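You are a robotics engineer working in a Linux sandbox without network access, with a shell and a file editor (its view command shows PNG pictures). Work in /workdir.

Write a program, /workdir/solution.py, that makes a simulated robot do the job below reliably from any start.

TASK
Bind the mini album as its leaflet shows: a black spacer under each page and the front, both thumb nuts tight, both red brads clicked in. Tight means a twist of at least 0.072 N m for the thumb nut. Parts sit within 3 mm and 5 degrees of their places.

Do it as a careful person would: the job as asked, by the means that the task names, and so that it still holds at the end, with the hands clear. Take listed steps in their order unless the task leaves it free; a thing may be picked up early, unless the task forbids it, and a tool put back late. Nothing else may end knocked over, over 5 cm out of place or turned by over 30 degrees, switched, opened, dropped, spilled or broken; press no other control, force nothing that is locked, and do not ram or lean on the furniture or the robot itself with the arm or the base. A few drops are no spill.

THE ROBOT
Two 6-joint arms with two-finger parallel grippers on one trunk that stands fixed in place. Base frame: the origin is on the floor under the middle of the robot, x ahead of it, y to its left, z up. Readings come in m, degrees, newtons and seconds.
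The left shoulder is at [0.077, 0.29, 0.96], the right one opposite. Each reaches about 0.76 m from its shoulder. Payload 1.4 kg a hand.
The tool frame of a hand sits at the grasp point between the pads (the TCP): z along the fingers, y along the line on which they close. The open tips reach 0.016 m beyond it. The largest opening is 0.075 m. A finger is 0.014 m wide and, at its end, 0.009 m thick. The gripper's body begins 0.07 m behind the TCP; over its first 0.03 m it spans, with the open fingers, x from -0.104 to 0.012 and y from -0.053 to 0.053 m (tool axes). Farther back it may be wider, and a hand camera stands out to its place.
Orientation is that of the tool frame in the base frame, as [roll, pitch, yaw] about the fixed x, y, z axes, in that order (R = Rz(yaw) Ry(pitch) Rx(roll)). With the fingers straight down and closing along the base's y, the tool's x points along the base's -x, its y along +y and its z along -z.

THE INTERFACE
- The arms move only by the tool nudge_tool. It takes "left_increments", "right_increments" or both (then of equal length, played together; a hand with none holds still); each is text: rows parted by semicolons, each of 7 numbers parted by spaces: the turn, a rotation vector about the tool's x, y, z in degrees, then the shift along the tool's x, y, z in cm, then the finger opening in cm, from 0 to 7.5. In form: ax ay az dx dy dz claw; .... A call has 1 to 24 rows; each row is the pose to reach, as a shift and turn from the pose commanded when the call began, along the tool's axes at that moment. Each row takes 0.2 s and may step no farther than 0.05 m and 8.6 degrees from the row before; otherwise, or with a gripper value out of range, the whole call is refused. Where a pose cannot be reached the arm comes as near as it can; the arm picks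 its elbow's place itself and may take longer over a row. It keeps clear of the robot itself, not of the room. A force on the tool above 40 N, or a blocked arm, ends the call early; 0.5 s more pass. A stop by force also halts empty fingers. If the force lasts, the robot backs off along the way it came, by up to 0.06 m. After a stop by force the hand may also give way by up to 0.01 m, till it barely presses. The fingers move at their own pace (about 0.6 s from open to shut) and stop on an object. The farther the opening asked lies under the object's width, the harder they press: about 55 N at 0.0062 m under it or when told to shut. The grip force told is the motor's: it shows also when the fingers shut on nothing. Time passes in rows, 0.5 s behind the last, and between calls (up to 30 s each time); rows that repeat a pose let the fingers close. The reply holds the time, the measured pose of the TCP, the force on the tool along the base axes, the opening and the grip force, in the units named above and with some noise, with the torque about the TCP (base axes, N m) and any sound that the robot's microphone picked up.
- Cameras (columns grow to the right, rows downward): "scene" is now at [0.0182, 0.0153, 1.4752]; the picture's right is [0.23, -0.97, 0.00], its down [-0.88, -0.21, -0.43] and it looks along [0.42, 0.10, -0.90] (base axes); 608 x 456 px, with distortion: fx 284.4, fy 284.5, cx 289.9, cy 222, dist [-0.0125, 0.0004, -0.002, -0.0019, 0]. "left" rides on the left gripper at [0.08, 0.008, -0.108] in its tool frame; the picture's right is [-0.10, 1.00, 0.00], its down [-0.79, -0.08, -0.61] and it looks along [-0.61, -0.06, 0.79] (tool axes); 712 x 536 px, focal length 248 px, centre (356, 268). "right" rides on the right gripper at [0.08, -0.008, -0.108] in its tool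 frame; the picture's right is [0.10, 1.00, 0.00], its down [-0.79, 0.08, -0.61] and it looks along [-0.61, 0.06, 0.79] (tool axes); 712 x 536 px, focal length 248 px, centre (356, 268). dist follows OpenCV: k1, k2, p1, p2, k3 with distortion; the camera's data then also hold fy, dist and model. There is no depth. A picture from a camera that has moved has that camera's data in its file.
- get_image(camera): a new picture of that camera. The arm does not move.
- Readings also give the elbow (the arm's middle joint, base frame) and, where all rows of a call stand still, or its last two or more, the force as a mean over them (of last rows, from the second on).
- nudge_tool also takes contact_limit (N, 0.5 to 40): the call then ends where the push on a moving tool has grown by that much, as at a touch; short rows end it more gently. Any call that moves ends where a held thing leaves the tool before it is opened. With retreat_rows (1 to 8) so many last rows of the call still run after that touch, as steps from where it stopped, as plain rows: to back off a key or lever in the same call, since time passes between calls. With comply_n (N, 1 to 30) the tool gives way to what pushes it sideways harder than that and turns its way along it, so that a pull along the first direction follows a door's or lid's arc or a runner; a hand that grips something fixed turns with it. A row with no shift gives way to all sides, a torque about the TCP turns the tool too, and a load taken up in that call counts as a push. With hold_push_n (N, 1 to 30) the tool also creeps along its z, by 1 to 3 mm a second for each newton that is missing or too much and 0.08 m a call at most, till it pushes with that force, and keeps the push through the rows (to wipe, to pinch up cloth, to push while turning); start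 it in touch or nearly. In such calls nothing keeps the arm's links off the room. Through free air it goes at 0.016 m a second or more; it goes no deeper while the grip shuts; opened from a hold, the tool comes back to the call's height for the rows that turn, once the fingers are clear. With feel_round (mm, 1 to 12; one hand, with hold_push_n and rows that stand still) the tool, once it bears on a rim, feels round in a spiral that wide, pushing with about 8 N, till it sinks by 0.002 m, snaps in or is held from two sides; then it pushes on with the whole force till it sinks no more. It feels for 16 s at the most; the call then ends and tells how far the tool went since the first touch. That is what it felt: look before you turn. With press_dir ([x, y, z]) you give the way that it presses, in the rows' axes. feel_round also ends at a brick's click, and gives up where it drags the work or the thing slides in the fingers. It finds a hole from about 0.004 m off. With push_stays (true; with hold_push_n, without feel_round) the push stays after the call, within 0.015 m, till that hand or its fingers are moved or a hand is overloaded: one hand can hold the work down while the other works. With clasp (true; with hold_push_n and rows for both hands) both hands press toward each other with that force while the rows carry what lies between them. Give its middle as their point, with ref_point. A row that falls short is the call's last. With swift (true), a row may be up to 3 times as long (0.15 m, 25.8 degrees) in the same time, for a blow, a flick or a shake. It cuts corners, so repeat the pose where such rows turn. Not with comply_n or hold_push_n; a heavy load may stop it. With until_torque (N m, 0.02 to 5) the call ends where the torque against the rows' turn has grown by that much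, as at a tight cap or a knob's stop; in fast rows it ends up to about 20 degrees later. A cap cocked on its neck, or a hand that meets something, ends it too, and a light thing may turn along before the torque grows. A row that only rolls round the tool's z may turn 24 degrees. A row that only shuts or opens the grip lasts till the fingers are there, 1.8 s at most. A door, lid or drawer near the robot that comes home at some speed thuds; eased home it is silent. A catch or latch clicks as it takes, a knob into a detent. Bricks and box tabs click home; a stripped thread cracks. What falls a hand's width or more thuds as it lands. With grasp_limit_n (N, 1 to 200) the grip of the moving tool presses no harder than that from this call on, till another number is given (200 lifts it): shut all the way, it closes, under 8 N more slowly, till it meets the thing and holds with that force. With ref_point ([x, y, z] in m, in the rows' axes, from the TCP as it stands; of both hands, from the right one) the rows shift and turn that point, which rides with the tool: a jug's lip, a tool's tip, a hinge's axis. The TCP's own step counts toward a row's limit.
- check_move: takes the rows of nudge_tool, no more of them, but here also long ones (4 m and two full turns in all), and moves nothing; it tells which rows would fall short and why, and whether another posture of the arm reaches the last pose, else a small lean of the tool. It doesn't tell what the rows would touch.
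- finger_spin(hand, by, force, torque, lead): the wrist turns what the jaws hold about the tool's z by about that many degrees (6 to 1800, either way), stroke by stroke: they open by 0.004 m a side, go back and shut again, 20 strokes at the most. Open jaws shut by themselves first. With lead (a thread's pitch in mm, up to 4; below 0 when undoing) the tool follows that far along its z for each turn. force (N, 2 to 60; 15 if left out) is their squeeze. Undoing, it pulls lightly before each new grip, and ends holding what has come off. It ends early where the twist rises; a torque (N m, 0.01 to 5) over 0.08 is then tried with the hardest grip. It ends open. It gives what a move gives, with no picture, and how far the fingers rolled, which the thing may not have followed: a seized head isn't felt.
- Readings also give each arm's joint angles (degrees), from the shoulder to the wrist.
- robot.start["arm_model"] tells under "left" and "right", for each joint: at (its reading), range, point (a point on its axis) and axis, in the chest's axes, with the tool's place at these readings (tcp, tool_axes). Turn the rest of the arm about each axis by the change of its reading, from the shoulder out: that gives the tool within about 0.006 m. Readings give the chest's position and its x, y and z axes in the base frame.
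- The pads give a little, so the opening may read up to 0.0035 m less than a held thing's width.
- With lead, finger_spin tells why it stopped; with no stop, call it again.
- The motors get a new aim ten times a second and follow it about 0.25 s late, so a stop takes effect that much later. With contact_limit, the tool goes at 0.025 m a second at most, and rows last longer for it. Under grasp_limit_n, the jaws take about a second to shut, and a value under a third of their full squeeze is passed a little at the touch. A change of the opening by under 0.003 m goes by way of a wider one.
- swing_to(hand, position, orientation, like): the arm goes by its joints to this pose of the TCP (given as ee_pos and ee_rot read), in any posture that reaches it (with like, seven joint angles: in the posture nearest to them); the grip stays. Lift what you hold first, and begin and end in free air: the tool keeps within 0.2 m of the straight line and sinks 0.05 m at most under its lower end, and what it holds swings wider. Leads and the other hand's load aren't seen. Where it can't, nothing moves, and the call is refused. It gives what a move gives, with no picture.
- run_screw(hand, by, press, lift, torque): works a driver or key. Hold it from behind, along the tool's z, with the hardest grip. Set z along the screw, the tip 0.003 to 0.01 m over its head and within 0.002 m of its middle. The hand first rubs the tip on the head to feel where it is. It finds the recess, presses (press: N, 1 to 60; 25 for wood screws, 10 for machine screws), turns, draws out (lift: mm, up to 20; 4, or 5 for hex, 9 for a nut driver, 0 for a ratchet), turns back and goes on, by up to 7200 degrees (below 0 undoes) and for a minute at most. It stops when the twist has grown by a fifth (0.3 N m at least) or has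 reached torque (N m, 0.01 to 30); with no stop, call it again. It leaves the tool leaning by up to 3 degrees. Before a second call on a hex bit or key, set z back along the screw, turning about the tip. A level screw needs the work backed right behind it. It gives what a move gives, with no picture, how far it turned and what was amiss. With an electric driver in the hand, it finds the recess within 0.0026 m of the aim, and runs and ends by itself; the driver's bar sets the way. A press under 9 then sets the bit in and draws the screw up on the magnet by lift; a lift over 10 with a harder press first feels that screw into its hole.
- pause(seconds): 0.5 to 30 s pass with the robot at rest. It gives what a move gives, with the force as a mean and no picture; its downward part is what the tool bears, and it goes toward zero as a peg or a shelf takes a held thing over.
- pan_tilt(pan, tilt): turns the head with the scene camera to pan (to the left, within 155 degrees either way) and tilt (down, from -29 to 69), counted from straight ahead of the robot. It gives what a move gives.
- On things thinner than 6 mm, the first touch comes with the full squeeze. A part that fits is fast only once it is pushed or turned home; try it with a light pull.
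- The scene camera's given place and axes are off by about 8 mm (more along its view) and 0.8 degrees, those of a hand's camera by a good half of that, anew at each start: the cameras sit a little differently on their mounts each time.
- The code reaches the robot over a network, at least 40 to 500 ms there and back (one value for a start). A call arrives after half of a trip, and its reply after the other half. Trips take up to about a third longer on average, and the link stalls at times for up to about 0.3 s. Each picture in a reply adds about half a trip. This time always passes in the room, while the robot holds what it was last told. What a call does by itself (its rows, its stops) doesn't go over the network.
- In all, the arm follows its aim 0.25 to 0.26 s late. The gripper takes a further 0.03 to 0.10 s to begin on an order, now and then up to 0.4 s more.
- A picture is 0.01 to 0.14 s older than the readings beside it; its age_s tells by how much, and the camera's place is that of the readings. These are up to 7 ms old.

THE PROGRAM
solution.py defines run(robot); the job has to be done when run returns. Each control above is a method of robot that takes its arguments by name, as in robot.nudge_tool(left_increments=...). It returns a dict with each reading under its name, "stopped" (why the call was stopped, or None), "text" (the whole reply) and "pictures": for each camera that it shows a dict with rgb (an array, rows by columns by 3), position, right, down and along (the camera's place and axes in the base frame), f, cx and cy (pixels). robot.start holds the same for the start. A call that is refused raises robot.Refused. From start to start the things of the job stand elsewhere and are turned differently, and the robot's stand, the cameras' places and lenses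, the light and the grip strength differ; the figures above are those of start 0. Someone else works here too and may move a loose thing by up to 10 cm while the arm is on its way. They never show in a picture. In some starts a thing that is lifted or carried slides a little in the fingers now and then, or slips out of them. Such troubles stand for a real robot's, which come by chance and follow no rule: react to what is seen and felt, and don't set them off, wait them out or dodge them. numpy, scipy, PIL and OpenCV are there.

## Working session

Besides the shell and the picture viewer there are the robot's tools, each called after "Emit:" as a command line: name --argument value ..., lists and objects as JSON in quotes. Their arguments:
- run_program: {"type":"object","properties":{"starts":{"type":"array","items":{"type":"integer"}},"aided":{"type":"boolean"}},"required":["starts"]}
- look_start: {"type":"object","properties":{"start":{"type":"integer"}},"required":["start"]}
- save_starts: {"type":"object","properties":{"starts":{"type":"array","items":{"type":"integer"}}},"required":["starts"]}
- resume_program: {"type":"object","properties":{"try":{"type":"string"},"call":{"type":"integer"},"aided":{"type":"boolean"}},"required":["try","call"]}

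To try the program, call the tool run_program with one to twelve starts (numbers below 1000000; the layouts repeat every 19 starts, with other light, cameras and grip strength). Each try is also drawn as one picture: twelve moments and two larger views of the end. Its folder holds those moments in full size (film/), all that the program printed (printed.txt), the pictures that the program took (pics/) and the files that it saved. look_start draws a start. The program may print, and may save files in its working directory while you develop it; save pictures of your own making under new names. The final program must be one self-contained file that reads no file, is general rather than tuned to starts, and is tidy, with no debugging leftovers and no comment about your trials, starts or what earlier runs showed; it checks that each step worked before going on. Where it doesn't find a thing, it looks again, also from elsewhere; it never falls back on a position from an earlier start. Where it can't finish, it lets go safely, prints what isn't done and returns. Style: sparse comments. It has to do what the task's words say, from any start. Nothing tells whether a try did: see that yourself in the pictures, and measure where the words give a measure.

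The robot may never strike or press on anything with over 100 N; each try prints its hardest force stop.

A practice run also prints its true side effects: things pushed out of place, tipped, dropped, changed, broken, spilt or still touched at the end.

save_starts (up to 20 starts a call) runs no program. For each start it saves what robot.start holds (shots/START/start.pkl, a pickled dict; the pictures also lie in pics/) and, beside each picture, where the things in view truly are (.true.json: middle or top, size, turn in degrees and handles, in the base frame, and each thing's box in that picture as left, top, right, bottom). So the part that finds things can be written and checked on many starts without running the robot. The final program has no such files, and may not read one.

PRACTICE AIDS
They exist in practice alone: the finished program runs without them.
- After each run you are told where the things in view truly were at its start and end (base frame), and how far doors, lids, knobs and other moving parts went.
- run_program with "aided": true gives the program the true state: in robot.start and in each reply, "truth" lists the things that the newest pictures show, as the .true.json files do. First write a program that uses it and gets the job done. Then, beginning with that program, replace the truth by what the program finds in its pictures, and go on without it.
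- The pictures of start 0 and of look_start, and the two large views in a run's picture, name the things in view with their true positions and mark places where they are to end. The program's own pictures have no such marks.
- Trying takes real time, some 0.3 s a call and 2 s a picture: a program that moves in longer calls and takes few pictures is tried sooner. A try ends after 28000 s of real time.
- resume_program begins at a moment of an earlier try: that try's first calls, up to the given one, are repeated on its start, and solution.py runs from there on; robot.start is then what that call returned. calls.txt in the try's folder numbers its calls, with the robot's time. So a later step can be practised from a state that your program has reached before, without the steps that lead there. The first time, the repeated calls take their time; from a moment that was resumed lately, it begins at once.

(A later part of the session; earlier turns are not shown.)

Emit:
run_program --starts '[118,119,120,121,122,123,124,125,126,127,128,129]' --aided false

```text
start 118: the program ran to its end; ended at 1165 s after 591 calls; force stops 0; side effects: none; picture: runs/028_start118/film.png
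truly, at the start (base frame, m): spacer strip middle [0.398, 0.142, 0.76], turned 51.0 degrees; album page middle [0.276, 0.13, 0.761], turned -129.0 degrees; spacer strip middle [0.434, 0.112, 0.76], turned 51.0 degrees; album page middle [0.574, -0.19, 0.761], turned 41.0 degrees; spacer strip middle [0.471, 0.083, 0.76], turned 51.0 degrees; album page middle [0.514, -0.122, 0.761], turned 41.0 degrees; spacer strip middle [0.507, 0.053, 0.76], turned 51.0 degrees; album page middle [0.206, 0.187, 0.761], turned -129.0 degrees; spacer strip middle [0.543, 0.023, 0.76], turned 51.0 degrees; album front middle [0.33, 0.281, 0.759], turned -74.0 degrees; thumb nut middle [0.582, -0.061, 0.752], turned -139.0 degrees; berry brad middle [0.617, 0.001, 0.757], turned -145.0 degrees; thumb nut middle [0.679, -0.113, 0.752], turned -117.0 degrees; berry brad middle [0.646, -0.04, 0.757], turned -145.0 degrees; page rest middle [0.241, 0.158, 0.751], turned -39.0 degrees; cover rest middle [0.33, 0.281, 0.751], turned 16.0 degrees
truly, at the end (base frame, m): spacer strip middle [0.391, -0.012, 0.786], turned -45.0 degrees; album page middle [0.376, -0.026, 0.767], turned -45.0 degrees; spacer strip middle [0.391, -0.012, 0.78], turned -45.0 degrees; album page middle [0.376, -0.026, 0.773], turned -45.0 degrees; album page middle [0.376, -0.026, 0.779], turned -45.0 degrees; spacer strip middle [0.391, -0.012, 0.768], turned -45.0 degrees; album page middle [0.377, -0.027, 0.785], turned -45.0 degrees; spacer strip middle [0.391, -0.012, 0.762], turned -45.0 degrees; album front middle [0.376, -0.027, 0.789], turned -45.0 degrees; thumb nut middle [0.419, -0.04, 0.797], turned 167.0 degrees; berry brad middle [0.333, -0.002, 0.793], turned -146.0 degrees; thumb nut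 middle [0.363, 0.016, 0.797], turned 159.0 degrees; berry brad middle [0.402, -0.071, 0.793], turned -173.0 degrees; red gift box right lid wing middle [0.205, 0.432, 0.746], turned to 0.0 degrees (shut 90.0, open 0.0); cover rest middle [0.33, 0.281, 0.751], turned 16.0 degrees; red gift box lid middle [0.14, 0.494, 0.746], turned to -0.0 degrees (shut 90.0, open 0.0)
truly, parts that move: red gift box right lid wing turns from 90 (shut) to 0 (open) degrees: 0 at the start, 0 to 0 on the way, 0 at the end; red gift box right inner wall turns from 90 (shut) to 0 (open) degrees: 0 at the start, 0 to 0 on the way, 0 at the end; red gift box lid turns from 90 (shut) to 0 (open) degrees: -0 at the start, -0 to -0 on the way, -0 at the end
The album is bound.

start 119: the program ran to its end; ended at 1130 s after 635 calls; force stops 0; side effects: none; picture: runs/028_start119/film.png
truly, at the start (base frame, m): spacer strip middle [0.427, 0.142, 0.76], turned 48.0 degrees; album page middle [0.282, 0.1, 0.761], turned -126.0 degrees; spacer strip middle [0.461, 0.11, 0.76], turned 48.0 degrees; album page middle [0.591, -0.221, 0.761], turned 40.0 degrees; spacer strip middle [0.496, 0.078, 0.76], turned 48.0 degrees; album page middle [0.534, -0.151, 0.761], turned 40.0 degrees; spacer strip middle [0.531, 0.047, 0.76], turned 48.0 degrees; album page middle [0.209, 0.152, 0.761], turned -126.0 degrees; spacer strip middle [0.566, 0.015, 0.76], turned 48.0 degrees; album front middle [0.327, 0.228, 0.759], turned -44.0 degrees; thumb nut middle [0.506, -0.051, 0.752], turned -121.0 degrees; berry brad middle [0.689, -0.055, 0.757], turned -141.0 degrees; thumb nut middle [0.678, -0.125, 0.752], turned -127.0 degrees; page rest middle [0.245, 0.126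, 0.751], turned -36.0 degrees; cover rest middle [0.327, 0.228, 0.751], turned 46.0 degrees; album back middle [0.377, -0.026, 0.778], turned -45.0 degrees
truly, at the end (base frame, m): spacer strip middle [0.391, -0.012, 0.786], turned -45.0 degrees; album page middle [0.376, -0.026, 0.767], turned -45.0 degrees; album page middle [0.376, -0.027, 0.773], turned -45.0 degrees; spacer strip middle [0.39, -0.012, 0.774], turned -45.0 degrees; album page middle [0.376, -0.027, 0.779], turned -45.0 degrees; spacer strip middle [0.391, -0.011, 0.768], turned -45.0 degrees; album page middle [0.376, -0.027, 0.785], turned -45.0 degrees; spacer strip middle [0.391, -0.012, 0.762], turned -45.0 degrees; album front middle [0.376, -0.027, 0.789], turned -45.0 degrees; thumb nut middle [0.419, -0.04, 0.797], turned -178.0 degrees; berry brad middle [0.332, -0.001, 0.793], turned -114.0 degrees; thumb nut middle [0.363, 0.016, 0.797], turned 159.0 degrees; berry brad middle [0.402, -0.07, 0.793], turned -168.0 degrees; red gift box right lid wing middle [0.205, 0.432, 0.746], turned to 0.0 degrees (shut 90.0, open 0.0); cover rest middle [0.327, 0.228, 0.751], turned 46.0 degrees; red gift box lid middle [0.14, 0.494, 0.746], turned to -0.0 degrees (shut 90.0, open 0.0)
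truly, parts that move: red gift box right lid wing turns from 90 (shut) to 0 (open) degrees: 0 at the start, 0 to 0 on the way, 0 at the end; red gift box right back ear turns from 90 (shut) to 0 (open) degrees: 0 at the start, 0 to 0 on the way, 0 at the end; red gift box right inner wall turns from 90 (shut) to 0 (open) degrees: 0 at the start, 0 to 0 on the way, 0 at the end; red gift box lid turns from 90 (shut) to 0 (open) degrees: -0 at the start, -0 to -0 on the way, -0 at the end; red gift box tuck flap turns from 90 (shut) to 0 (open) degrees: -0 at the start, -0 to -0 on the way, -0 at the end
the cream is not seen in the fingers
the cream is not seen in the fingers
The album is bound.

start 120: the program ran to its end; ended at 1175 s after 628 calls; force stops 0; side effects: none; picture: runs/028_start120/film.png
truly, at the start (base frame, m): spacer strip middle [0.42, 0.136, 0.76], turned 45.0 degrees; album page middle [0.266, 0.115, 0.761], turned -136.0 degrees; spacer strip middle [0.453, 0.103, 0.76], turned 45.0 degrees; album page middle [0.572, -0.21, 0.761], turned 42.0 degrees; spacer strip middle [0.487, 0.069, 0.76], turned 45.0 degrees; album page middle [0.511, -0.143, 0.761], turned 42.0 degrees; spacer strip middle [0.52, 0.036, 0.76], turned 45.0 degrees; album page middle [0.203, 0.18, 0.761], turned -136.0 degrees; spacer strip middle [0.553, 0.003, 0.76], turned 45.0 degrees; album front middle [0.343, 0.235, 0.759], turned -54.0 degrees; thumb nut middle [0.599, -0.056, 0.752], turned -131.0 degrees; thumb nut middle [0.626, 0.015, 0.752], turned -122.0 degrees; page rest middle [0.234, 0.147, 0.751], turned -46.0 degrees; cover rest middle [0.343, 0.235, 0.751], turned 36.0 degrees; red gift box right inner wall middle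 [0.145, 0.279, 0.746], turned to 0.0 degrees (shut 90.0, open 0.0); album back middle [0.377, -0.026, 0.778], turned -45.0 degrees
truly, at the end (base frame, m): spacer strip middle [0.391, -0.012, 0.786], turned -45.0 degrees; album page middle [0.376, -0.026, 0.767], turned -45.0 degrees; spacer strip middle [0.391, -0.012, 0.78], turned -45.0 degrees; album page middle [0.376, -0.026, 0.773], turned -45.0 degrees; spacer strip middle [0.391, -0.012, 0.774], turned -45.0 degrees; album page middle [0.376, -0.027, 0.779], turned -45.0 degrees; spacer strip middle [0.391, -0.011, 0.768], turned -45.0 degrees; album page middle [0.376, -0.027, 0.785], turned -45.0 degrees; spacer strip middle [0.391, -0.011, 0.762], turned -45.0 degrees; album front middle [0.376, -0.027, 0.789], turned -45.0 degrees; thumb nut middle [0.419, -0.04, 0.797], turned 164.0 degrees; berry brad middle [0.332, -0.001, 0.793], turned -119.0 degrees; thumb nut middle [0.363, 0.017, 0.797], turned -170.0 degrees; berry brad middle [0.401, -0.071, 0.793], turned -149.0 degrees; red gift box right lid wing middle [0.205, 0.432, 0.746], turned to 0.0 degrees (shut 90.0, open 0.0); red gift box lid middle [0.14, 0.493, 0.746], turned to -0.0 degrees (shut 90.0, open 0.0)
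truly, parts that move: red gift box right inner wall turns from 90 (shut) to 0 (open) degrees: 0 at the start, 0 to 0 on the way, 0 at the end; red gift box right lid wing turns from 90 (shut) to 0 (open) degrees: 0 at the start, 0 to 0 on the way, 0 at the end; red gift box right back ear turns from 90 (shut) to 0 (open) degrees: 0 at the start, 0 to 0 on the way, 0 at the end; red gift box lid turns from 90 (shut) to 0 (open) degrees: -0 at the start, -0 to -0 on the way, -0 at the end; red gift box tuck flap turns from 90 (shut) to 0 (open) degrees: -0 at the start, -0 to -0 on the way, -0 at the end; red gift box right wall top turns from 90 (shut) to 0 (open) degrees: -0 at the start, -0 to -0 on the way, -0 at the end
The album is bound.

start 121: the program ran to its end; ended at 1123 s after 611 calls; force stops 0; side effects: none; picture: runs/028_start121/film.png
truly, at the start (base frame, m): spacer strip middle [0.422, 0.133, 0.76], turned 48.0 degrees; album page middle [0.257, 0.102, 0.761], turned -153.0 degrees; spacer strip middle [0.458, 0.102, 0.76], turned 48.0 degrees; album page middle [0.579, -0.232, 0.761], turned 46.0 degrees; spacer strip middle [0.493, 0.071, 0.76], turned 48.0 degrees; album page middle [0.514, -0.169, 0.761], turned 46.0 degrees; spacer strip middle [0.528, 0.04, 0.76], turned 48.0 degrees; album page middle [0.217, 0.183, 0.761], turned -153.0 degrees; spacer strip middle [0.563, 0.008, 0.76], turned 48.0 degrees; album front middle [0.339, 0.239, 0.759], turned -36.0 degrees; thumb nut middle [0.486, -0.093, 0.752], turned -125.0 degrees; berry brad middle [0.679, -0.069, 0.757], turned -114.0 degrees; thumb nut middle [0.608, -0.128, 0.752], turned -150.0 degrees; berry brad middle [0.724, -0.09, 0.757],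 turned -114.0 degrees; page rest middle [0.237, 0.142, 0.751], turned -63.0 degrees; cover rest middle [0.339, 0.239, 0.751], turned 54.0 degrees
truly, at the end (base frame, m): album page middle [0.376, -0.026, 0.767], turned -45.0 degrees; spacer strip middle [0.391, -0.011, 0.78], turned -45.0 degrees; album page middle [0.377, -0.026, 0.773], turned -45.0 degrees; spacer strip middle [0.391, -0.012, 0.774], turned -45.0 degrees; album page middle [0.377, -0.026, 0.779], turned -45.0 degrees; spacer strip middle [0.391, -0.012, 0.768], turned -45.0 degrees; album page middle [0.376, -0.026, 0.784], turned -45.0 degrees; spacer strip middle [0.391, -0.011, 0.762], turned -45.0 degrees; album front middle [0.376, -0.026, 0.789], turned -45.0 degrees; thumb nut middle [0.42, -0.039, 0.797], turned 170.0 degrees; berry brad middle [0.332, -0.001, 0.793], turned -85.0 degrees; thumb nut middle [0.363, 0.017, 0.797], turned 155.0 degrees; berry brad middle [0.402, -0.07, 0.793], turned -112.0 degrees; red gift box right lid wing middle [0.205, 0.432, 0.746], turned to 0.0 degrees (shut 90.0, open 0.0); cover rest middle [0.339, 0.239, 0.751], turned 54.0 degrees; red gift box lid middle [0.14, 0.494, 0.746], turned to -0.0 degrees (shut 90.0, open 0.0)
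truly, parts that move: red gift box right lid wing turns from 90 (shut) to 0 (open) degrees: 0 at the start, 0 to 0 on the way, 0 at the end; red gift box right back ear turns from 90 (shut) to 0 (open) degrees: 0 at the start, 0 to 0 on the way, 0 at the end; red gift box lid turns from 90 (shut) to 0 (open) degrees: -0 at the start, -0 to -0 on the way, -0 at the end; red gift box right inner wall turns from 90 (shut) to 0 (open) degrees: 0 at the start, 0 to 0 on the way, 0 at the end; red gift box tuck flap turns from 90 (shut) to 0 (open) degrees: -0 at the start, -0 to -0 on the way, -0 at the end
The album is bound.

start 122: the program ran to its end; ended at 1230 s after 624 calls; force stops 0; side effects: none; picture: runs/028_start122/film.png
truly, at the start (base frame, m): spacer strip middle [0.428, 0.125, 0.76], turned 45.0 degrees; album page middle [0.272, 0.127, 0.761], turned -137.0 degrees; spacer strip middle [0.461, 0.092, 0.76], turned 45.0 degrees; album page middle [0.572, -0.208, 0.761], turned 45.0 degrees; spacer strip middle [0.495, 0.059, 0.76], turned 45.0 degrees; album page middle [0.509, -0.144, 0.761], turned 45.0 degrees; spacer strip middle [0.528, 0.026, 0.76], turned 45.0 degrees; album page middle [0.211, 0.193, 0.761], turned -137.0 degrees; spacer strip middle [0.561, -0.008, 0.76], turned 45.0 degrees; album front middle [0.36, 0.218, 0.759], turned -37.0 degrees; thumb nut middle [0.599, -0.069, 0.752], turned -115.0 degrees; berry brad middle [0.656, -0.053, 0.757], turned -129.0 degrees; thumb nut middle [0.664, -0.159, 0.752], turned -146.0 degrees; berry brad middle [0.694, -0.085, 0.757], turned -129.0 degrees; album back middle [0.377, -0.026, 0.778], turned -45.0 degrees; red gift box right lid wing middle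 [0.205, 0.432, 0.746], turned to 0.0 degrees (shut 90.0, open 0.0)
truly, at the end (base frame, m): spacer strip middle [0.391, -0.012, 0.786], turned -45.0 degrees; album page middle [0.376, -0.026, 0.767], turned -45.0 degrees; spacer strip middle [0.391, -0.012, 0.78], turned -45.0 degrees; album page middle [0.377, -0.026, 0.773], turned -45.0 degrees; spacer strip middle [0.391, -0.012, 0.774], turned -45.0 degrees; album page middle [0.376, -0.026, 0.779], turned -45.0 degrees; spacer strip middle [0.391, -0.011, 0.768], turned -45.0 degrees; album page middle [0.376, -0.027, 0.785], turned -45.0 degrees; spacer strip middle [0.391, -0.012, 0.762], turned -45.0 degrees; album front middle [0.376, -0.027, 0.789], turned -45.0 degrees; thumb nut middle [0.419, -0.04, 0.797], turned -173.0 degrees; berry brad middle [0.333, -0.001, 0.793], turned -100.0 degrees; thumb nut middle [0.363, 0.016, 0.797], turned 175.0 degrees; berry brad middle [0.402, -0.071, 0.793], turned -132.0 degrees; red gift box right lid wing middle [0.205, 0.432, 0.746], turned to 0.0 degrees (shut 90.0, open 0.0); red gift box lid middle [0.14, 0.494, 0.746], turned to -0.0 degrees (shut 90.0, open 0.0)
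truly, parts that move: red gift box right lid wing turns from 90 (shut) to 0 (open) degrees: 0 at the start, 0 to 0 on the way, 0 at the end; red gift box tuck flap turns from 90 (shut) to 0 (open) degrees: -0 at the start, -0 to -0 on the way, -0 at the end; red gift box right back ear turns from 90 (shut) to 0 (open) degrees: 0 at the start, 0 to 0 on the way, 0 at the end; red gift box lid turns from 90 (shut) to 0 (open) degrees: -0 at the start, -0 to -0 on the way, -0 at the end; red gift box right inner wall turns from 90 (shut) to 0 (open) degrees: 0 at the start, 0 to 0 on the way, 0 at the end
The album is bound.

start 123: the program ran to its end; ended at 1305 s after 592 calls; force stops 0; side effects: none; picture: runs/028_start123/film.png
truly, at the start (base frame, m): spacer strip middle [0.411, 0.162, 0.76], turned 44.0 degrees; album page middle [0.268, 0.123, 0.761], turned -140.0 degrees; spacer strip middle [0.444, 0.128, 0.76], turned 44.0 degrees; album page middle [0.563, -0.187, 0.761], turned 49.0 degrees; spacer strip middle [0.476, 0.094, 0.76], turned 44.0 degrees; album page middle [0.495, -0.128, 0.761], turned 49.0 degrees; spacer strip middle [0.509, 0.06, 0.76], turned 44.0 degrees; album page middle [0.21, 0.192, 0.761], turned -140.0 degrees; spacer strip middle [0.541, 0.026, 0.76], turned 44.0 degrees; album front middle [0.319, 0.286, 0.759], turned -37.0 degrees; thumb nut middle [0.596, -0.076, 0.752], turned -132.0 degrees; berry brad middle [0.637, -0.037, 0.757], turned -126.0 degrees; thumb nut middle [0.62, 0.024, 0.752], turned -111.0 degrees; berry brad middle [0.677, -0.067, 0.757], turned -126.0 degrees; album back middle [0.377, -0.026, 0.778], turned -45.0 degrees; page rest middle [0.239, 0.157, 0.751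], turned -50.0 degrees
truly, at the end (base frame, m): spacer strip middle [0.391, -0.012, 0.786], turned -45.0 degrees; album page middle [0.376, -0.027, 0.767], turned -45.0 degrees; spacer strip middle [0.391, -0.012, 0.78], turned -45.0 degrees; album page middle [0.376, -0.027, 0.773], turned -45.0 degrees; spacer strip middle [0.391, -0.012, 0.774], turned -45.0 degrees; album page middle [0.377, -0.027, 0.779], turned -45.0 degrees; spacer strip middle [0.391, -0.012, 0.768], turned -45.0 degrees; album page middle [0.376, -0.027, 0.785], turned -45.0 degrees; spacer strip middle [0.391, -0.012, 0.762], turned -45.0 degrees; album front middle [0.376, -0.027, 0.789], turned -45.0 degrees; thumb nut middle [0.419, -0.04, 0.797], turned 162.0 degrees; berry brad middle [0.332, -0.001, 0.793], turned -100.0 degrees; thumb nut middle [0.363, 0.016, 0.797], turned -161.0 degrees; berry brad middle [0.402, -0.07, 0.793], turned -124.0 degrees; red gift box right lid wing middle [0.205, 0.432, 0.746], turned to 0.0 degrees (shut 90.0, open 0.0); cover rest middle [0.319, 0.286, 0.751], turned 53.0 degrees
truly, parts that move: red gift box right lid wing turns from 90 (shut) to 0 (open) degrees: 0 at the start, 0 to 0 on the way, 0 at the end; red gift box right back ear turns from 90 (shut) to 0 (open) degrees: 0 at the start, 0 to 0 on the way, 0 at the end; red gift box right inner wall turns from 90 (shut) to 0 (open) degrees: 0 at the start, 0 to 0 on the way, 0 at the end; red gift box lid turns from 90 (shut) to 0 (open) degrees: -0 at the start, -0 to -0 on the way, -0 at the end; red gift box tuck flap turns from 90 (shut) to 0 (open) degrees: -0 at the start, -0 to -0 on the way, -0 at the end; red gift box right wall top turns from 90 (shut) to 0 (open)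 degrees: -0 at the start, -0 to -0 on the way, -0 at the end
The album is bound.

start 124: the program ran to its end; ended at 1143 s after 630 calls; force stops 0; side effects: none; picture: runs/028_start124/film.png
truly, at the start (base frame, m): spacer strip middle [0.419, 0.139, 0.76], turned 46.0 degrees; album page middle [0.272, 0.095, 0.761], turned -131.0 degrees; spacer strip middle [0.453, 0.106, 0.76], turned 46.0 degrees; album page middle [0.58, -0.195, 0.761], turned 60.0 degrees; spacer strip middle [0.486, 0.074, 0.76], turned 46.0 degrees; album page middle [0.502, -0.15, 0.761], turned 60.0 degrees; spacer strip middle [0.52, 0.041, 0.76], turned 46.0 degrees; album page middle [0.205, 0.155, 0.761], turned -131.0 degrees; spacer strip middle [0.553, 0.008, 0.76], turned 46.0 degrees; album front middle [0.334, 0.24, 0.759], turned -71.0 degrees; thumb nut middle [0.572, -0.059, 0.752], turned -159.0 degrees; berry brad middle [0.611, -0.017, 0.757], turned -118.0 degrees; thumb nut middle [0.666, -0.131, 0.752], turned -109.0 degrees; berry brad middle [0.656, -0.04, 0.757], turned -118.0 degrees; page rest middle [0.238, 0.125, 0.751], turned -41.0 degrees; album back middle [0.377, -0.026, 0.778], turned -45.0 degrees
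truly, at the end (base frame, m): spacer strip middle [0.391, -0.013, 0.786], turned -45.0 degrees; album page middle [0.376, -0.026, 0.767], turned -45.0 degrees; spacer strip middle [0.391, -0.012, 0.78], turned -45.0 degrees; album page middle [0.376, -0.027, 0.773], turned -45.0 degrees; spacer strip middle [0.392, -0.012, 0.774], turned -45.0 degrees; album page middle [0.377, -0.027, 0.779], turned -45.0 degrees; album page middle [0.376, -0.027, 0.785], turned -45.0 degrees; spacer strip middle [0.391, -0.012, 0.762], turned -45.0 degrees; album front middle [0.376, -0.027, 0.789], turned -45.0 degrees; thumb nut middle [0.42, -0.04, 0.797], turned 146.0 degrees; berry brad middle [0.333, -0.001, 0.793], turned -89.0 degrees; thumb nut middle [0.363, 0.016, 0.797], turned -136.0 degrees; berry brad middle [0.402, -0.071, 0.793], turned -96.0 degrees; red gift box right lid wing middle [0.205, 0.432, 0.746], turned to 0.0 degrees (shut 90.0, open 0.0); cover rest middle [0.334, 0.24, 0.751], turned 19.0 degrees; red gift box lid middle [0.14, 0.493, 0.746], turned to -0.0 degrees (shut 90.0, open 0.0)
truly, parts that move: red gift box right lid wing turns from 90 (shut) to 0 (open) degrees: 0 at the start, 0 to 0 on the way, 0 at the end; red gift box right inner wall turns from 90 (shut) to 0 (open) degrees: 0 at the start, 0 to 0 on the way, 0 at the end; red gift box lid turns from 90 (shut) to 0 (open) degrees: -0 at the start, -0 to -0 on the way, -0 at the end
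The album is bound.

start 125: the program ran to its end; ended at 1451 s after 672 calls; force stops 0; side effects: none; picture: runs/028_start125/film.png
truly, at the start (base frame, m): spacer strip middle [0.419, 0.136, 0.76], turned 44.0 degrees; album page middle [0.252, 0.111, 0.761], turned -153.0 degrees; spacer strip middle [0.451, 0.102, 0.76], turned 44.0 degrees; album page middle [0.595, -0.194, 0.761], turned 43.0 degrees; spacer strip middle [0.484, 0.068, 0.76], turned 44.0 degrees; album page middle [0.534, -0.128, 0.761], turned 43.0 degrees; spacer strip middle [0.516, 0.034, 0.76], turned 44.0 degrees; album page middle [0.21, 0.191, 0.761], turned -153.0 degrees; spacer strip middle [0.548, 0.0, 0.76], turned 44.0 degrees; album front middle [0.332, 0.254, 0.759], turned -50.0 degrees; thumb nut middle [0.618, -0.07, 0.752], turned -150.0 degrees; berry brad middle [0.698, -0.014, 0.757], turned -128.0 degrees; thumb nut middle [0.622, 0.015, 0.752], turned -125.0 degrees; berry brad middle [0.737, -0.045, 0.757], turned -128.0 degrees; album back middle [0.377, -0.026, 0.778], turned -45.0 degrees; page rest middle [0.231, 0.151, 0.751], turned -63.0 degrees
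truly, at the end (base frame, m): spacer strip middle [0.391, -0.012, 0.786], turned -45.0 degrees; album page middle [0.376, -0.026, 0.767], turned -45.0 degrees; spacer strip middle [0.391, -0.012, 0.78], turned -45.0 degrees; album page middle [0.377, -0.026, 0.773], turned -45.0 degrees; spacer strip middle [0.391, -0.012, 0.774], turned -45.0 degrees; album page middle [0.376, -0.026, 0.779], turned -45.0 degrees; spacer strip middle [0.391, -0.011, 0.768], turned -45.0 degrees; album page middle [0.377, -0.026, 0.785], turned -45.0 degrees; spacer strip middle [0.391, -0.012, 0.762], turned -45.0 degrees; album front middle [0.377, -0.027, 0.789], turned -45.0 degrees; thumb nut middle [0.419, -0.04, 0.797], turned 146.0 degrees; berry brad middle [0.698, -0.014, 0.757], turned -128.0 degrees; thumb nut middle [0.363, 0.017, 0.797], turned 179.0 degrees; red gift box right lid wing middle [0.205, 0.432, 0.746], turned to 0.0 degrees (shut 90.0, open 0.0); cover rest middle [0.332, 0.254, 0.751], turned 40.0 degrees; red gift box lid middle [0.14, 0.493, 0.746], turned to -0.0 degrees (shut 90.0, open 0.0)
truly, parts that move: red gift box right lid wing turns from 90 (shut) to 0 (open) degrees: 0 at the start, 0 to 0 on the way, 0 at the end; red gift box lid turns from 90 (shut) to 0 (open) degrees: -0 at the start, -0 to -0 on the way, -0 at the end; red gift box tuck flap turns from 90 (shut) to 0 (open) degrees: -0 at the start, -0 to -0 on the way, -0 at the end; red gift box right inner wall turns from 90 (shut) to 0 (open) degrees: 0 at the start, 0 to 0 on the way, 0 at the end; red gift box right wall top turns from 90 (shut) to 0 (open) degrees: -0 at the start, -0 to -0 on the way, -0 at the end; red gift box right back ear turns from 90 (shut) to 0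 (open) degrees: 0 at the start, 0 to 0 on the way, 0 at the end
a pose is out of reach
a pose is out of reach
a pose is out of reach
the brad is not fitted
Not done: brad, brad

start 126: the program ran to its end; ended at 1210 s after 635 calls; force stops 0; side effects: none; picture: runs/028_start126/film.png
truly, at the start (base frame, m): spacer strip middle [0.425, 0.152, 0.76], turned 44.0 degrees; album page middle [0.27, 0.079, 0.761], turned -139.0 degrees; spacer strip middle [0.457, 0.118, 0.76], turned 44.0 degrees; album page middle [0.604, -0.207, 0.761], turned 50.0 degrees; spacer strip middle [0.49, 0.084, 0.76], turned 44.0 degrees; album page middle [0.534, -0.149, 0.761], turned 50.0 degrees; spacer strip middle [0.522, 0.05, 0.76], turned 44.0 degrees; album page middle [0.211, 0.147, 0.761], turned -139.0 degrees; spacer strip middle [0.555, 0.016, 0.76], turned 44.0 degrees; album front middle [0.319, 0.282, 0.759], turned -50.0 degrees; thumb nut middle [0.582, -0.047, 0.752], turned -137.0 degrees; berry brad middle [0.614, -0.009, 0.757], turned -141.0 degrees; thumb nut middle [0.672, -0.133, 0.752], turned -141.0 degrees; page rest middle [0.24, 0.113, 0.751], turned -49.0 degrees; cover rest middle [0.319, 0.282, 0.751], turned 40.0 degrees; album back middle [0.377, -0.026, 0.778], turned -45.0 degrees
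truly, at the end (base frame, m): spacer strip middle [0.391, -0.012, 0.786], turned -45.0 degrees; album page middle [0.376, -0.026, 0.767], turned -45.0 degrees; spacer strip middle [0.39, -0.012, 0.78], turned -45.0 degrees; album page middle [0.376, -0.026, 0.773], turned -45.0 degrees; spacer strip middle [0.391, -0.012, 0.774], turned -45.0 degrees; album page middle [0.376, -0.026, 0.779], turned -45.0 degrees; spacer strip middle [0.391, -0.012, 0.768], turned -45.0 degrees; album page middle [0.376, -0.027, 0.785], turned -45.0 degrees; spacer strip middle [0.391, -0.012, 0.762], turned 135.0 degrees; album front middle [0.376, -0.027, 0.789], turned -45.0 degrees; thumb nut middle [0.419, -0.04, 0.797], turned 158.0 degrees; berry brad middle [0.332, -0.002, 0.793], turned -112.0 degrees; thumb nut middle [0.363, 0.017, 0.797], turned 160.0 degrees; berry brad middle [0.402, -0.071, 0.793], turned -173.0 degrees; red gift box right lid wing middle [0.205, 0.432, 0.746], turned to 0.0 degrees (shut 90.0, open 0.0); cover rest middle [0.319, 0.282, 0.751], turned 40.0 degrees
truly, parts that move: red gift box right lid wing turns from 90 (shut) to 0 (open) degrees: 0 at the start, 0 to 0 on the way, 0 at the end; red gift box right inner wall turns from 90 (shut) to 0 (open) degrees: 0 at the start, 0 to 0 on the way, 0 at the end; red gift box lid turns from 90 (shut) to 0 (open) degrees: -0 at the start, -0 to -0 on the way, -0 at the end; red gift box right outer wall turns from 90 (shut) to 0 (open) degrees: -0 at the start, -0 to -0 on the way, -0 at the end; red gift box right wall top turns from 90 (shut) to 0 (open) degrees: -0 at the start, -0 to -0 on the way, -0 at the end; red gift box right back ear turns from 90 (shut) to 0 (open) degrees: 0 at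 the start, 0 to 0 on the way, 0 at the end
a pose is out of reach
The album is bound.

start 127: the program ran to its end; ended at 1060 s after 593 calls; force stops 0; side effects: none; picture: runs/028_start127/film.png
truly, at the start (base frame, m): spacer strip middle [0.432, 0.13, 0.76], turned 46.0 degrees; album page middle [0.29, 0.128, 0.761], turned -134.0 degrees; spacer strip middle [0.466, 0.098, 0.76], turned 46.0 degrees; album page middle [0.557, -0.209, 0.761], turned 39.0 degrees; spacer strip middle [0.5, 0.065, 0.76], turned 46.0 degrees; album page middle [0.501, -0.139, 0.761], turned 39.0 degrees; spacer strip middle [0.533, 0.032, 0.76], turned 46.0 degrees; album page middle [0.225, 0.19, 0.761], turned -134.0 degrees; spacer strip middle [0.567, 0.0, 0.76], turned 46.0 degrees; album front middle [0.319, 0.278, 0.759], turned -54.0 degrees; thumb nut middle [0.6, -0.106, 0.752], turned -142.0 degrees; berry brad middle [0.645, -0.053, 0.757], turned -129.0 degrees; thumb nut middle [0.67, -0.162, 0.752], turned -112.0 degrees; berry brad middle [0.683, -0.084, 0.757], turned -129.0 degrees; album back middle [0.377, -0.026, 0.778], turned -45.0 degrees; page rest middle [0.258, 0.159, 0.751], turned -44.0 degrees
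truly, at the end (base frame, m): spacer strip middle [0.391, -0.012, 0.786], turned -45.0 degrees; album page middle [0.377, -0.027, 0.767], turned -45.0 degrees; spacer strip middle [0.391, -0.012, 0.78], turned -45.0 degrees; album page middle [0.376, -0.026, 0.773], turned -45.0 degrees; spacer strip middle [0.391, -0.011, 0.774], turned -45.0 degrees; album page middle [0.376, -0.027, 0.779], turned -45.0 degrees; album page middle [0.376, -0.027, 0.785], turned -45.0 degrees; spacer strip middle [0.391, -0.011, 0.762], turned -45.0 degrees; album front middle [0.376, -0.027, 0.789], turned -45.0 degrees; thumb nut middle [0.419, -0.04, 0.797], turned 162.0 degrees; berry brad middle [0.333, -0.001, 0.793], turned -132.0 degrees; thumb nut middle [0.362, 0.017, 0.797], turned -154.0 degrees; berry brad middle [0.402, -0.071, 0.793], turned -155.0 degrees; red gift box right lid wing middle [0.205, 0.432, 0.746], turned to 0.0 degrees (shut 90.0, open 0.0); cover rest middle [0.319, 0.278, 0.751], turned 36.0 degrees; red gift box lid middle [0.14, 0.494, 0.746], turned to -0.0 degrees (shut 90.0, open 0.0)
truly, parts that move: red gift box right lid wing turns from 90 (shut) to 0 (open) degrees: 0 at the start, 0 to 0 on the way, 0 at the end; red gift box right back ear turns from 90 (shut) to 0 (open) degrees: 0 at the start, 0 to 0 on the way, 0 at the end; red gift box lid turns from 90 (shut) to 0 (open) degrees: -0 at the start, -0 to -0 on the way, -0 at the end
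The album is bound.

start 128: the program ran to its end; ended at 658 s after 361 calls; force stops 0; side effects: none; picture: runs/028_start128/film.png
truly, at the start (base frame, m): spacer strip middle [0.407, 0.134, 0.76], turned 49.0 degrees; album page middle [0.279, 0.135, 0.761], turned -137.0 degrees; spacer strip middle [0.443, 0.104, 0.76], turned 49.0 degrees; album page middle [0.577, -0.221, 0.761], turned 32.0 degrees; spacer strip middle [0.478, 0.073, 0.76], turned 49.0 degrees; album page middle [0.53, -0.144, 0.761], turned 32.0 degrees; spacer strip middle [0.514, 0.042, 0.76], turned 49.0 degrees; album page middle [0.218, 0.201, 0.761], turned -137.0 degrees; spacer strip middle [0.549, 0.011, 0.76], turned 49.0 degrees; album front middle [0.317, 0.271, 0.759], turned -51.0 degrees; thumb nut middle [0.484, -0.076, 0.752], turned -151.0 degrees; berry brad middle [0.69, -0.048, 0.757], turned -144.0 degrees; thumb nut middle [0.602, -0.07, 0.752], turned -110.0 degrees; berry brad middle [0.719, -0.088, 0.757], turned -144.0 degrees; page rest middle [0.248, 0.168, 0.751], turned -47.0 degrees; cover rest middle [0.317, 0.271, 0.751], turned 39.0 degrees
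truly, at the end (base frame, m): spacer strip middle [0.407, 0.134, 0.76], turned 49.0 degrees; album page middle [0.376, -0.026, 0.767], turned -45.0 degrees; spacer strip middle [0.443, 0.104, 0.76], turned 49.0 degrees; album page middle [0.376, -0.027, 0.772], turned -45.0 degrees; spacer strip middle [0.391, -0.011, 0.774], turned -45.0 degrees; album page middle [0.377, -0.026, 0.778], turned 135.0 degrees; spacer strip middle [0.391, -0.012, 0.768], turned -45.0 degrees; album page middle [0.218, 0.201, 0.761], turned -137.0 degrees; spacer strip middle [0.391, -0.012, 0.762], turned -45.0 degrees; album front middle [0.317, 0.271, 0.759], turned -51.0 degrees; thumb nut middle [0.482, -0.073, 0.752], turned -150.0 degrees; berry brad middle [0.69, -0.048, 0.757], turned -144.0 degrees; thumb nut middle [0.602, -0.07, 0.752], turned -110.0 degrees; berry brad middle [0.719, -0.088, 0.757], turned -144.0 degrees; red gift box right lid wing middle [0.205, 0.432, 0.746], turned to 0.0 degrees (shut 90.0, open 0.0); cover rest middle [0.317, 0.271, 0.751], turned 39.0 degrees
truly, parts that move: red gift box right lid wing turns from 90 (shut) to 0 (open) degrees: 0 at the start, 0 to 0 on the way, 0 at the end; red gift box right back ear turns from 90 (shut) to 0 (open) degrees: 0 at the start, 0 to 0 on the way, 0 at the end; red gift box lid turns from 90 (shut) to 0 (open) degrees: -0 at the start, -0 to -0 on the way, -0 at the end
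the right arm was stopped: stopped in row 7 (right hand): the held thing left the tool; the commanded pose is now the measured one
the right arm was stopped: stopped in row 7 (right hand): the held thing left the tool; the commanded pose is now the measured one
something is in the way of the fingers
the cream is not seen in the fingers
the cream is not fitted
Not done: cream, spacer, green, spacer, front, nut, nut, brad, brad

start 129: the program ran to its end; ended at 1189 s after 641 calls; force stops 0; side effects: none; picture: runs/028_start129/film.png
truly, at the start (base frame, m): spacer strip middle [0.407, 0.148, 0.76], turned 49.0 degrees; album page middle [0.271, 0.14, 0.761], turned -133.0 degrees; spacer strip middle [0.442, 0.117, 0.76], turned 49.0 degrees; album page middle [0.594, -0.196, 0.761], turned 41.0 degrees; spacer strip middle [0.477, 0.086, 0.76], turned 49.0 degrees; album page middle [0.534, -0.128, 0.761], turned 41.0 degrees; spacer strip middle [0.512, 0.055, 0.76], turned 49.0 degrees; album page middle [0.205, 0.202, 0.761], turned -133.0 degrees; spacer strip middle [0.548, 0.024, 0.76], turned 49.0 degrees; album front middle [0.326, 0.277, 0.759], turned -48.0 degrees; thumb nut middle [0.598, -0.027, 0.752], turned -140.0 degrees; berry brad middle [0.662, -0.107, 0.757], turned -116.0 degrees; thumb nut middle [0.616, -0.067, 0.752], turned -106.0 degrees; berry brad middle [0.707, -0.129, 0.757], turned -116.0 degrees; page rest middle [0.238, 0.171, 0.751], turned -43.0 degrees; album back middle [0.377, -0.026, 0.778], turned -45.0 degrees
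truly, at the end (base frame, m): spacer strip middle [0.391, -0.012, 0.786], turned -45.0 degrees; album page middle [0.377, -0.026, 0.767], turned -45.0 degrees; spacer strip middle [0.391, -0.012, 0.78], turned -45.0 degrees; album page middle [0.377, -0.026, 0.773], turned -45.0 degrees; album page middle [0.376, -0.026, 0.779], turned -45.0 degrees; spacer strip middle [0.391, -0.012, 0.768], turned -45.0 degrees; album page middle [0.376, -0.026, 0.785], turned -45.0 degrees; spacer strip middle [0.391, -0.012, 0.762], turned -45.0 degrees; album front middle [0.377, -0.027, 0.789], turned -45.0 degrees; thumb nut middle [0.419, -0.04, 0.797], turned 163.0 degrees; berry brad middle [0.333, -0.001, 0.793], turned -87.0 degrees; thumb nut middle [0.363, 0.017, 0.797], turned -166.0 degrees; berry brad middle [0.402, -0.071, 0.793], turned -118.0 degrees; red gift box right lid wing middle [0.205, 0.432, 0.746], turned to 0.0 degrees (shut 90.0, open 0.0); cover rest middle [0.326, 0.277, 0.751], turned 42.0 degrees; red gift box lid middle [0.14, 0.493, 0.746], turned to -0.0 degrees (shut 90.0, open 0.0)
truly, parts that move: red gift box right lid wing turns from 90 (shut) to 0 (open) degrees: 0 at the start, 0 to 0 on the way, 0 at the end; red gift box lid turns from 90 (shut) to 0 (open) degrees: -0 at the start, -0 to -0 on the way, -0 at the end
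The album is bound.
```

```bash
cd /workdir && ls runs/028_start125 runs/028_start125/pics | head -30; wc -l runs/028_start125/calls.txt; tail -130 runs/028_start125/calls.txt | cut -c1-160
```

```text
runs/028_start125:
calls.txt
film
film.png
pics
printed.txt
solution.py

runs/028_start125/pics:
000_left.json
000_left.png
000_right.json
000_right.png
000_scene.json
000_scene.png
004_scene.json
004_scene.png
007_left.json
007_left.png
009_left.json
009_left.png
012_left.json
012_left.png
014_left.json
014_left.png
017_left.json
017_left.png
023_right.json
023_right.png
025_right.json
672 runs/028_start125/calls.txt
543 1171.2 s nudge_tool
544 1172.5 s nudge_tool
545 1173.6 s nudge_tool
546 1175.5 s nudge_tool
547 1180.1 s nudge_tool
548 1184.1 s nudge_tool
549 1184.4 s get_image
550 1187.1 s nudge_tool
551 1187.5 s get_image
552 1190.7 s nudge_tool
553 1191.1 s get_image
554 1195.0 s nudge_tool
555 1195.5 s get_image
556 1205.2 s nudge_tool
557 1206.5 s nudge_tool
558 1208.0 s nudge_tool
559 1209.5 s nudge_tool
560 1214.2 s nudge_tool
561 1218.1 s nudge_tool
562 1218.5 s get_image
563 1221.2 s nudge_tool
564 1221.6 s get_image
565 1224.7 s nudge_tool
566 1225.1 s get_image
567 1229.0 s nudge_tool
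568 1229.4 s get_image
569 1235.3 s nudge_tool
570 1235.6 s get_image
571 1239.4 s nudge_tool
572 1239.8 s get_image
573 1243.0 s nudge_tool
574 1246.2 s nudge_tool
575 1246.5 s get_image
576 1249.8 s nudge_tool
577 1250.2 s get_image
578 1253.4 s nudge_tool
579 1253.9 s get_image
580 1257.1 s nudge_tool
581 1260.1 s nudge_tool
582 1260.5 s get_image
583 1264.8 s nudge_tool
584 1265.1 s get_image
585 1267.8 s nudge_tool
586 1268.2 s get_image
587 1271.4 s nudge_tool
588 1271.9 s get_image
589 1275.8 s nudge_tool
590 1276.2 s get_image
591 1282.0 s nudge_tool
592 1282.3 s get_image
593 1286.0 s nudge_tool
594 1286.4 s get_image
595 1289.5 s nudge_tool
596 1292.7 s nudge_tool
597 1293.0 s get_image
598 1296.2 s nudge_tool
599 1296.6 s get_image
600 1299.8 s nudge_tool
601 1300.2 s get_image
602 1303.4 s nudge_tool
603 1306.3 s nudge_tool
604 1306.7 s get_image
605 1310.8 s nudge_tool
606 1311.2 s get_image
607 1313.8 s nudge_tool
608 1314.2 s get_image
609 1317.3 s nudge_tool
610 1317.7 s get_image
611 1321.6 s nudge_tool
612 1322.0 s get_image
613 1327.8 s nudge_tool
614 1328.4 s get_image
615 1332.0 s nudge_tool
616 1332.3 s get_image
617 1335.4 s nudge_tool
618 1338.5 s nudge_tool
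619 1338.9 s get_image
620 1342.0 s nudge_tool
621 1342.4 s get_image
622 1345.6 s nudge_tool
623 1345.9 s get_image
624 1349.2 s nudge_tool
625 1352.1 s nudge_tool
626 1352.5 s get_image
627 1356.6 s nudge_tool
628 1357.0 s get_image
629 1359.7 s nudge_tool
630 1360.0 s get_image
631 1363.3 s nudge_tool
632 1363.6 s get_image
633 1367.6 s nudge_tool
634 1368.0 s get_image
635 1373.8 s nudge_tool
636 1374.2 s get_image
637 1377.8 s nudge_tool
638 1378.2 s get_image
639 1381.3 s nudge_tool
640 1384.4 s nudge_tool
641 1384.8 s get_image
642 1387.9 s nudge_tool
643 1388.3 s get_image
644 1391.5 s nudge_tool
645 1391.9 s get_image
646 1395.2 s nudge_tool
647 1398.1 s nudge_tool
648 1398.5 s get_image
649 1402.7 s nudge_tool
650 1403.1 s get_image
651 1405.9 s nudge_tool
652 1406.3 s get_image
653 1409.3 s nudge_tool
654 1409.7 s get_image
655 1413.7 s nudge_tool
656 1414.0 s get_image
657 1419.6 s nudge_tool
658 1420.0 s get_image
659 1423.4 s nudge_tool
660 1423.8 s get_image
661 1427.0 s nudge_tool
662 1430.1 s nudge_tool
663 1430.5 s get_image
664 1434.1 s nudge_tool
665 1434.4 s get_image
666 1437.6 s nudge_tool
667 1438.0 s get_image
668 1441.2 s nudge_tool
669 1444.1 s nudge_tool
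670 1444.5 s get_image
671 1447.6 s nudge_tool
672 1450.5 s nudge_tool
```

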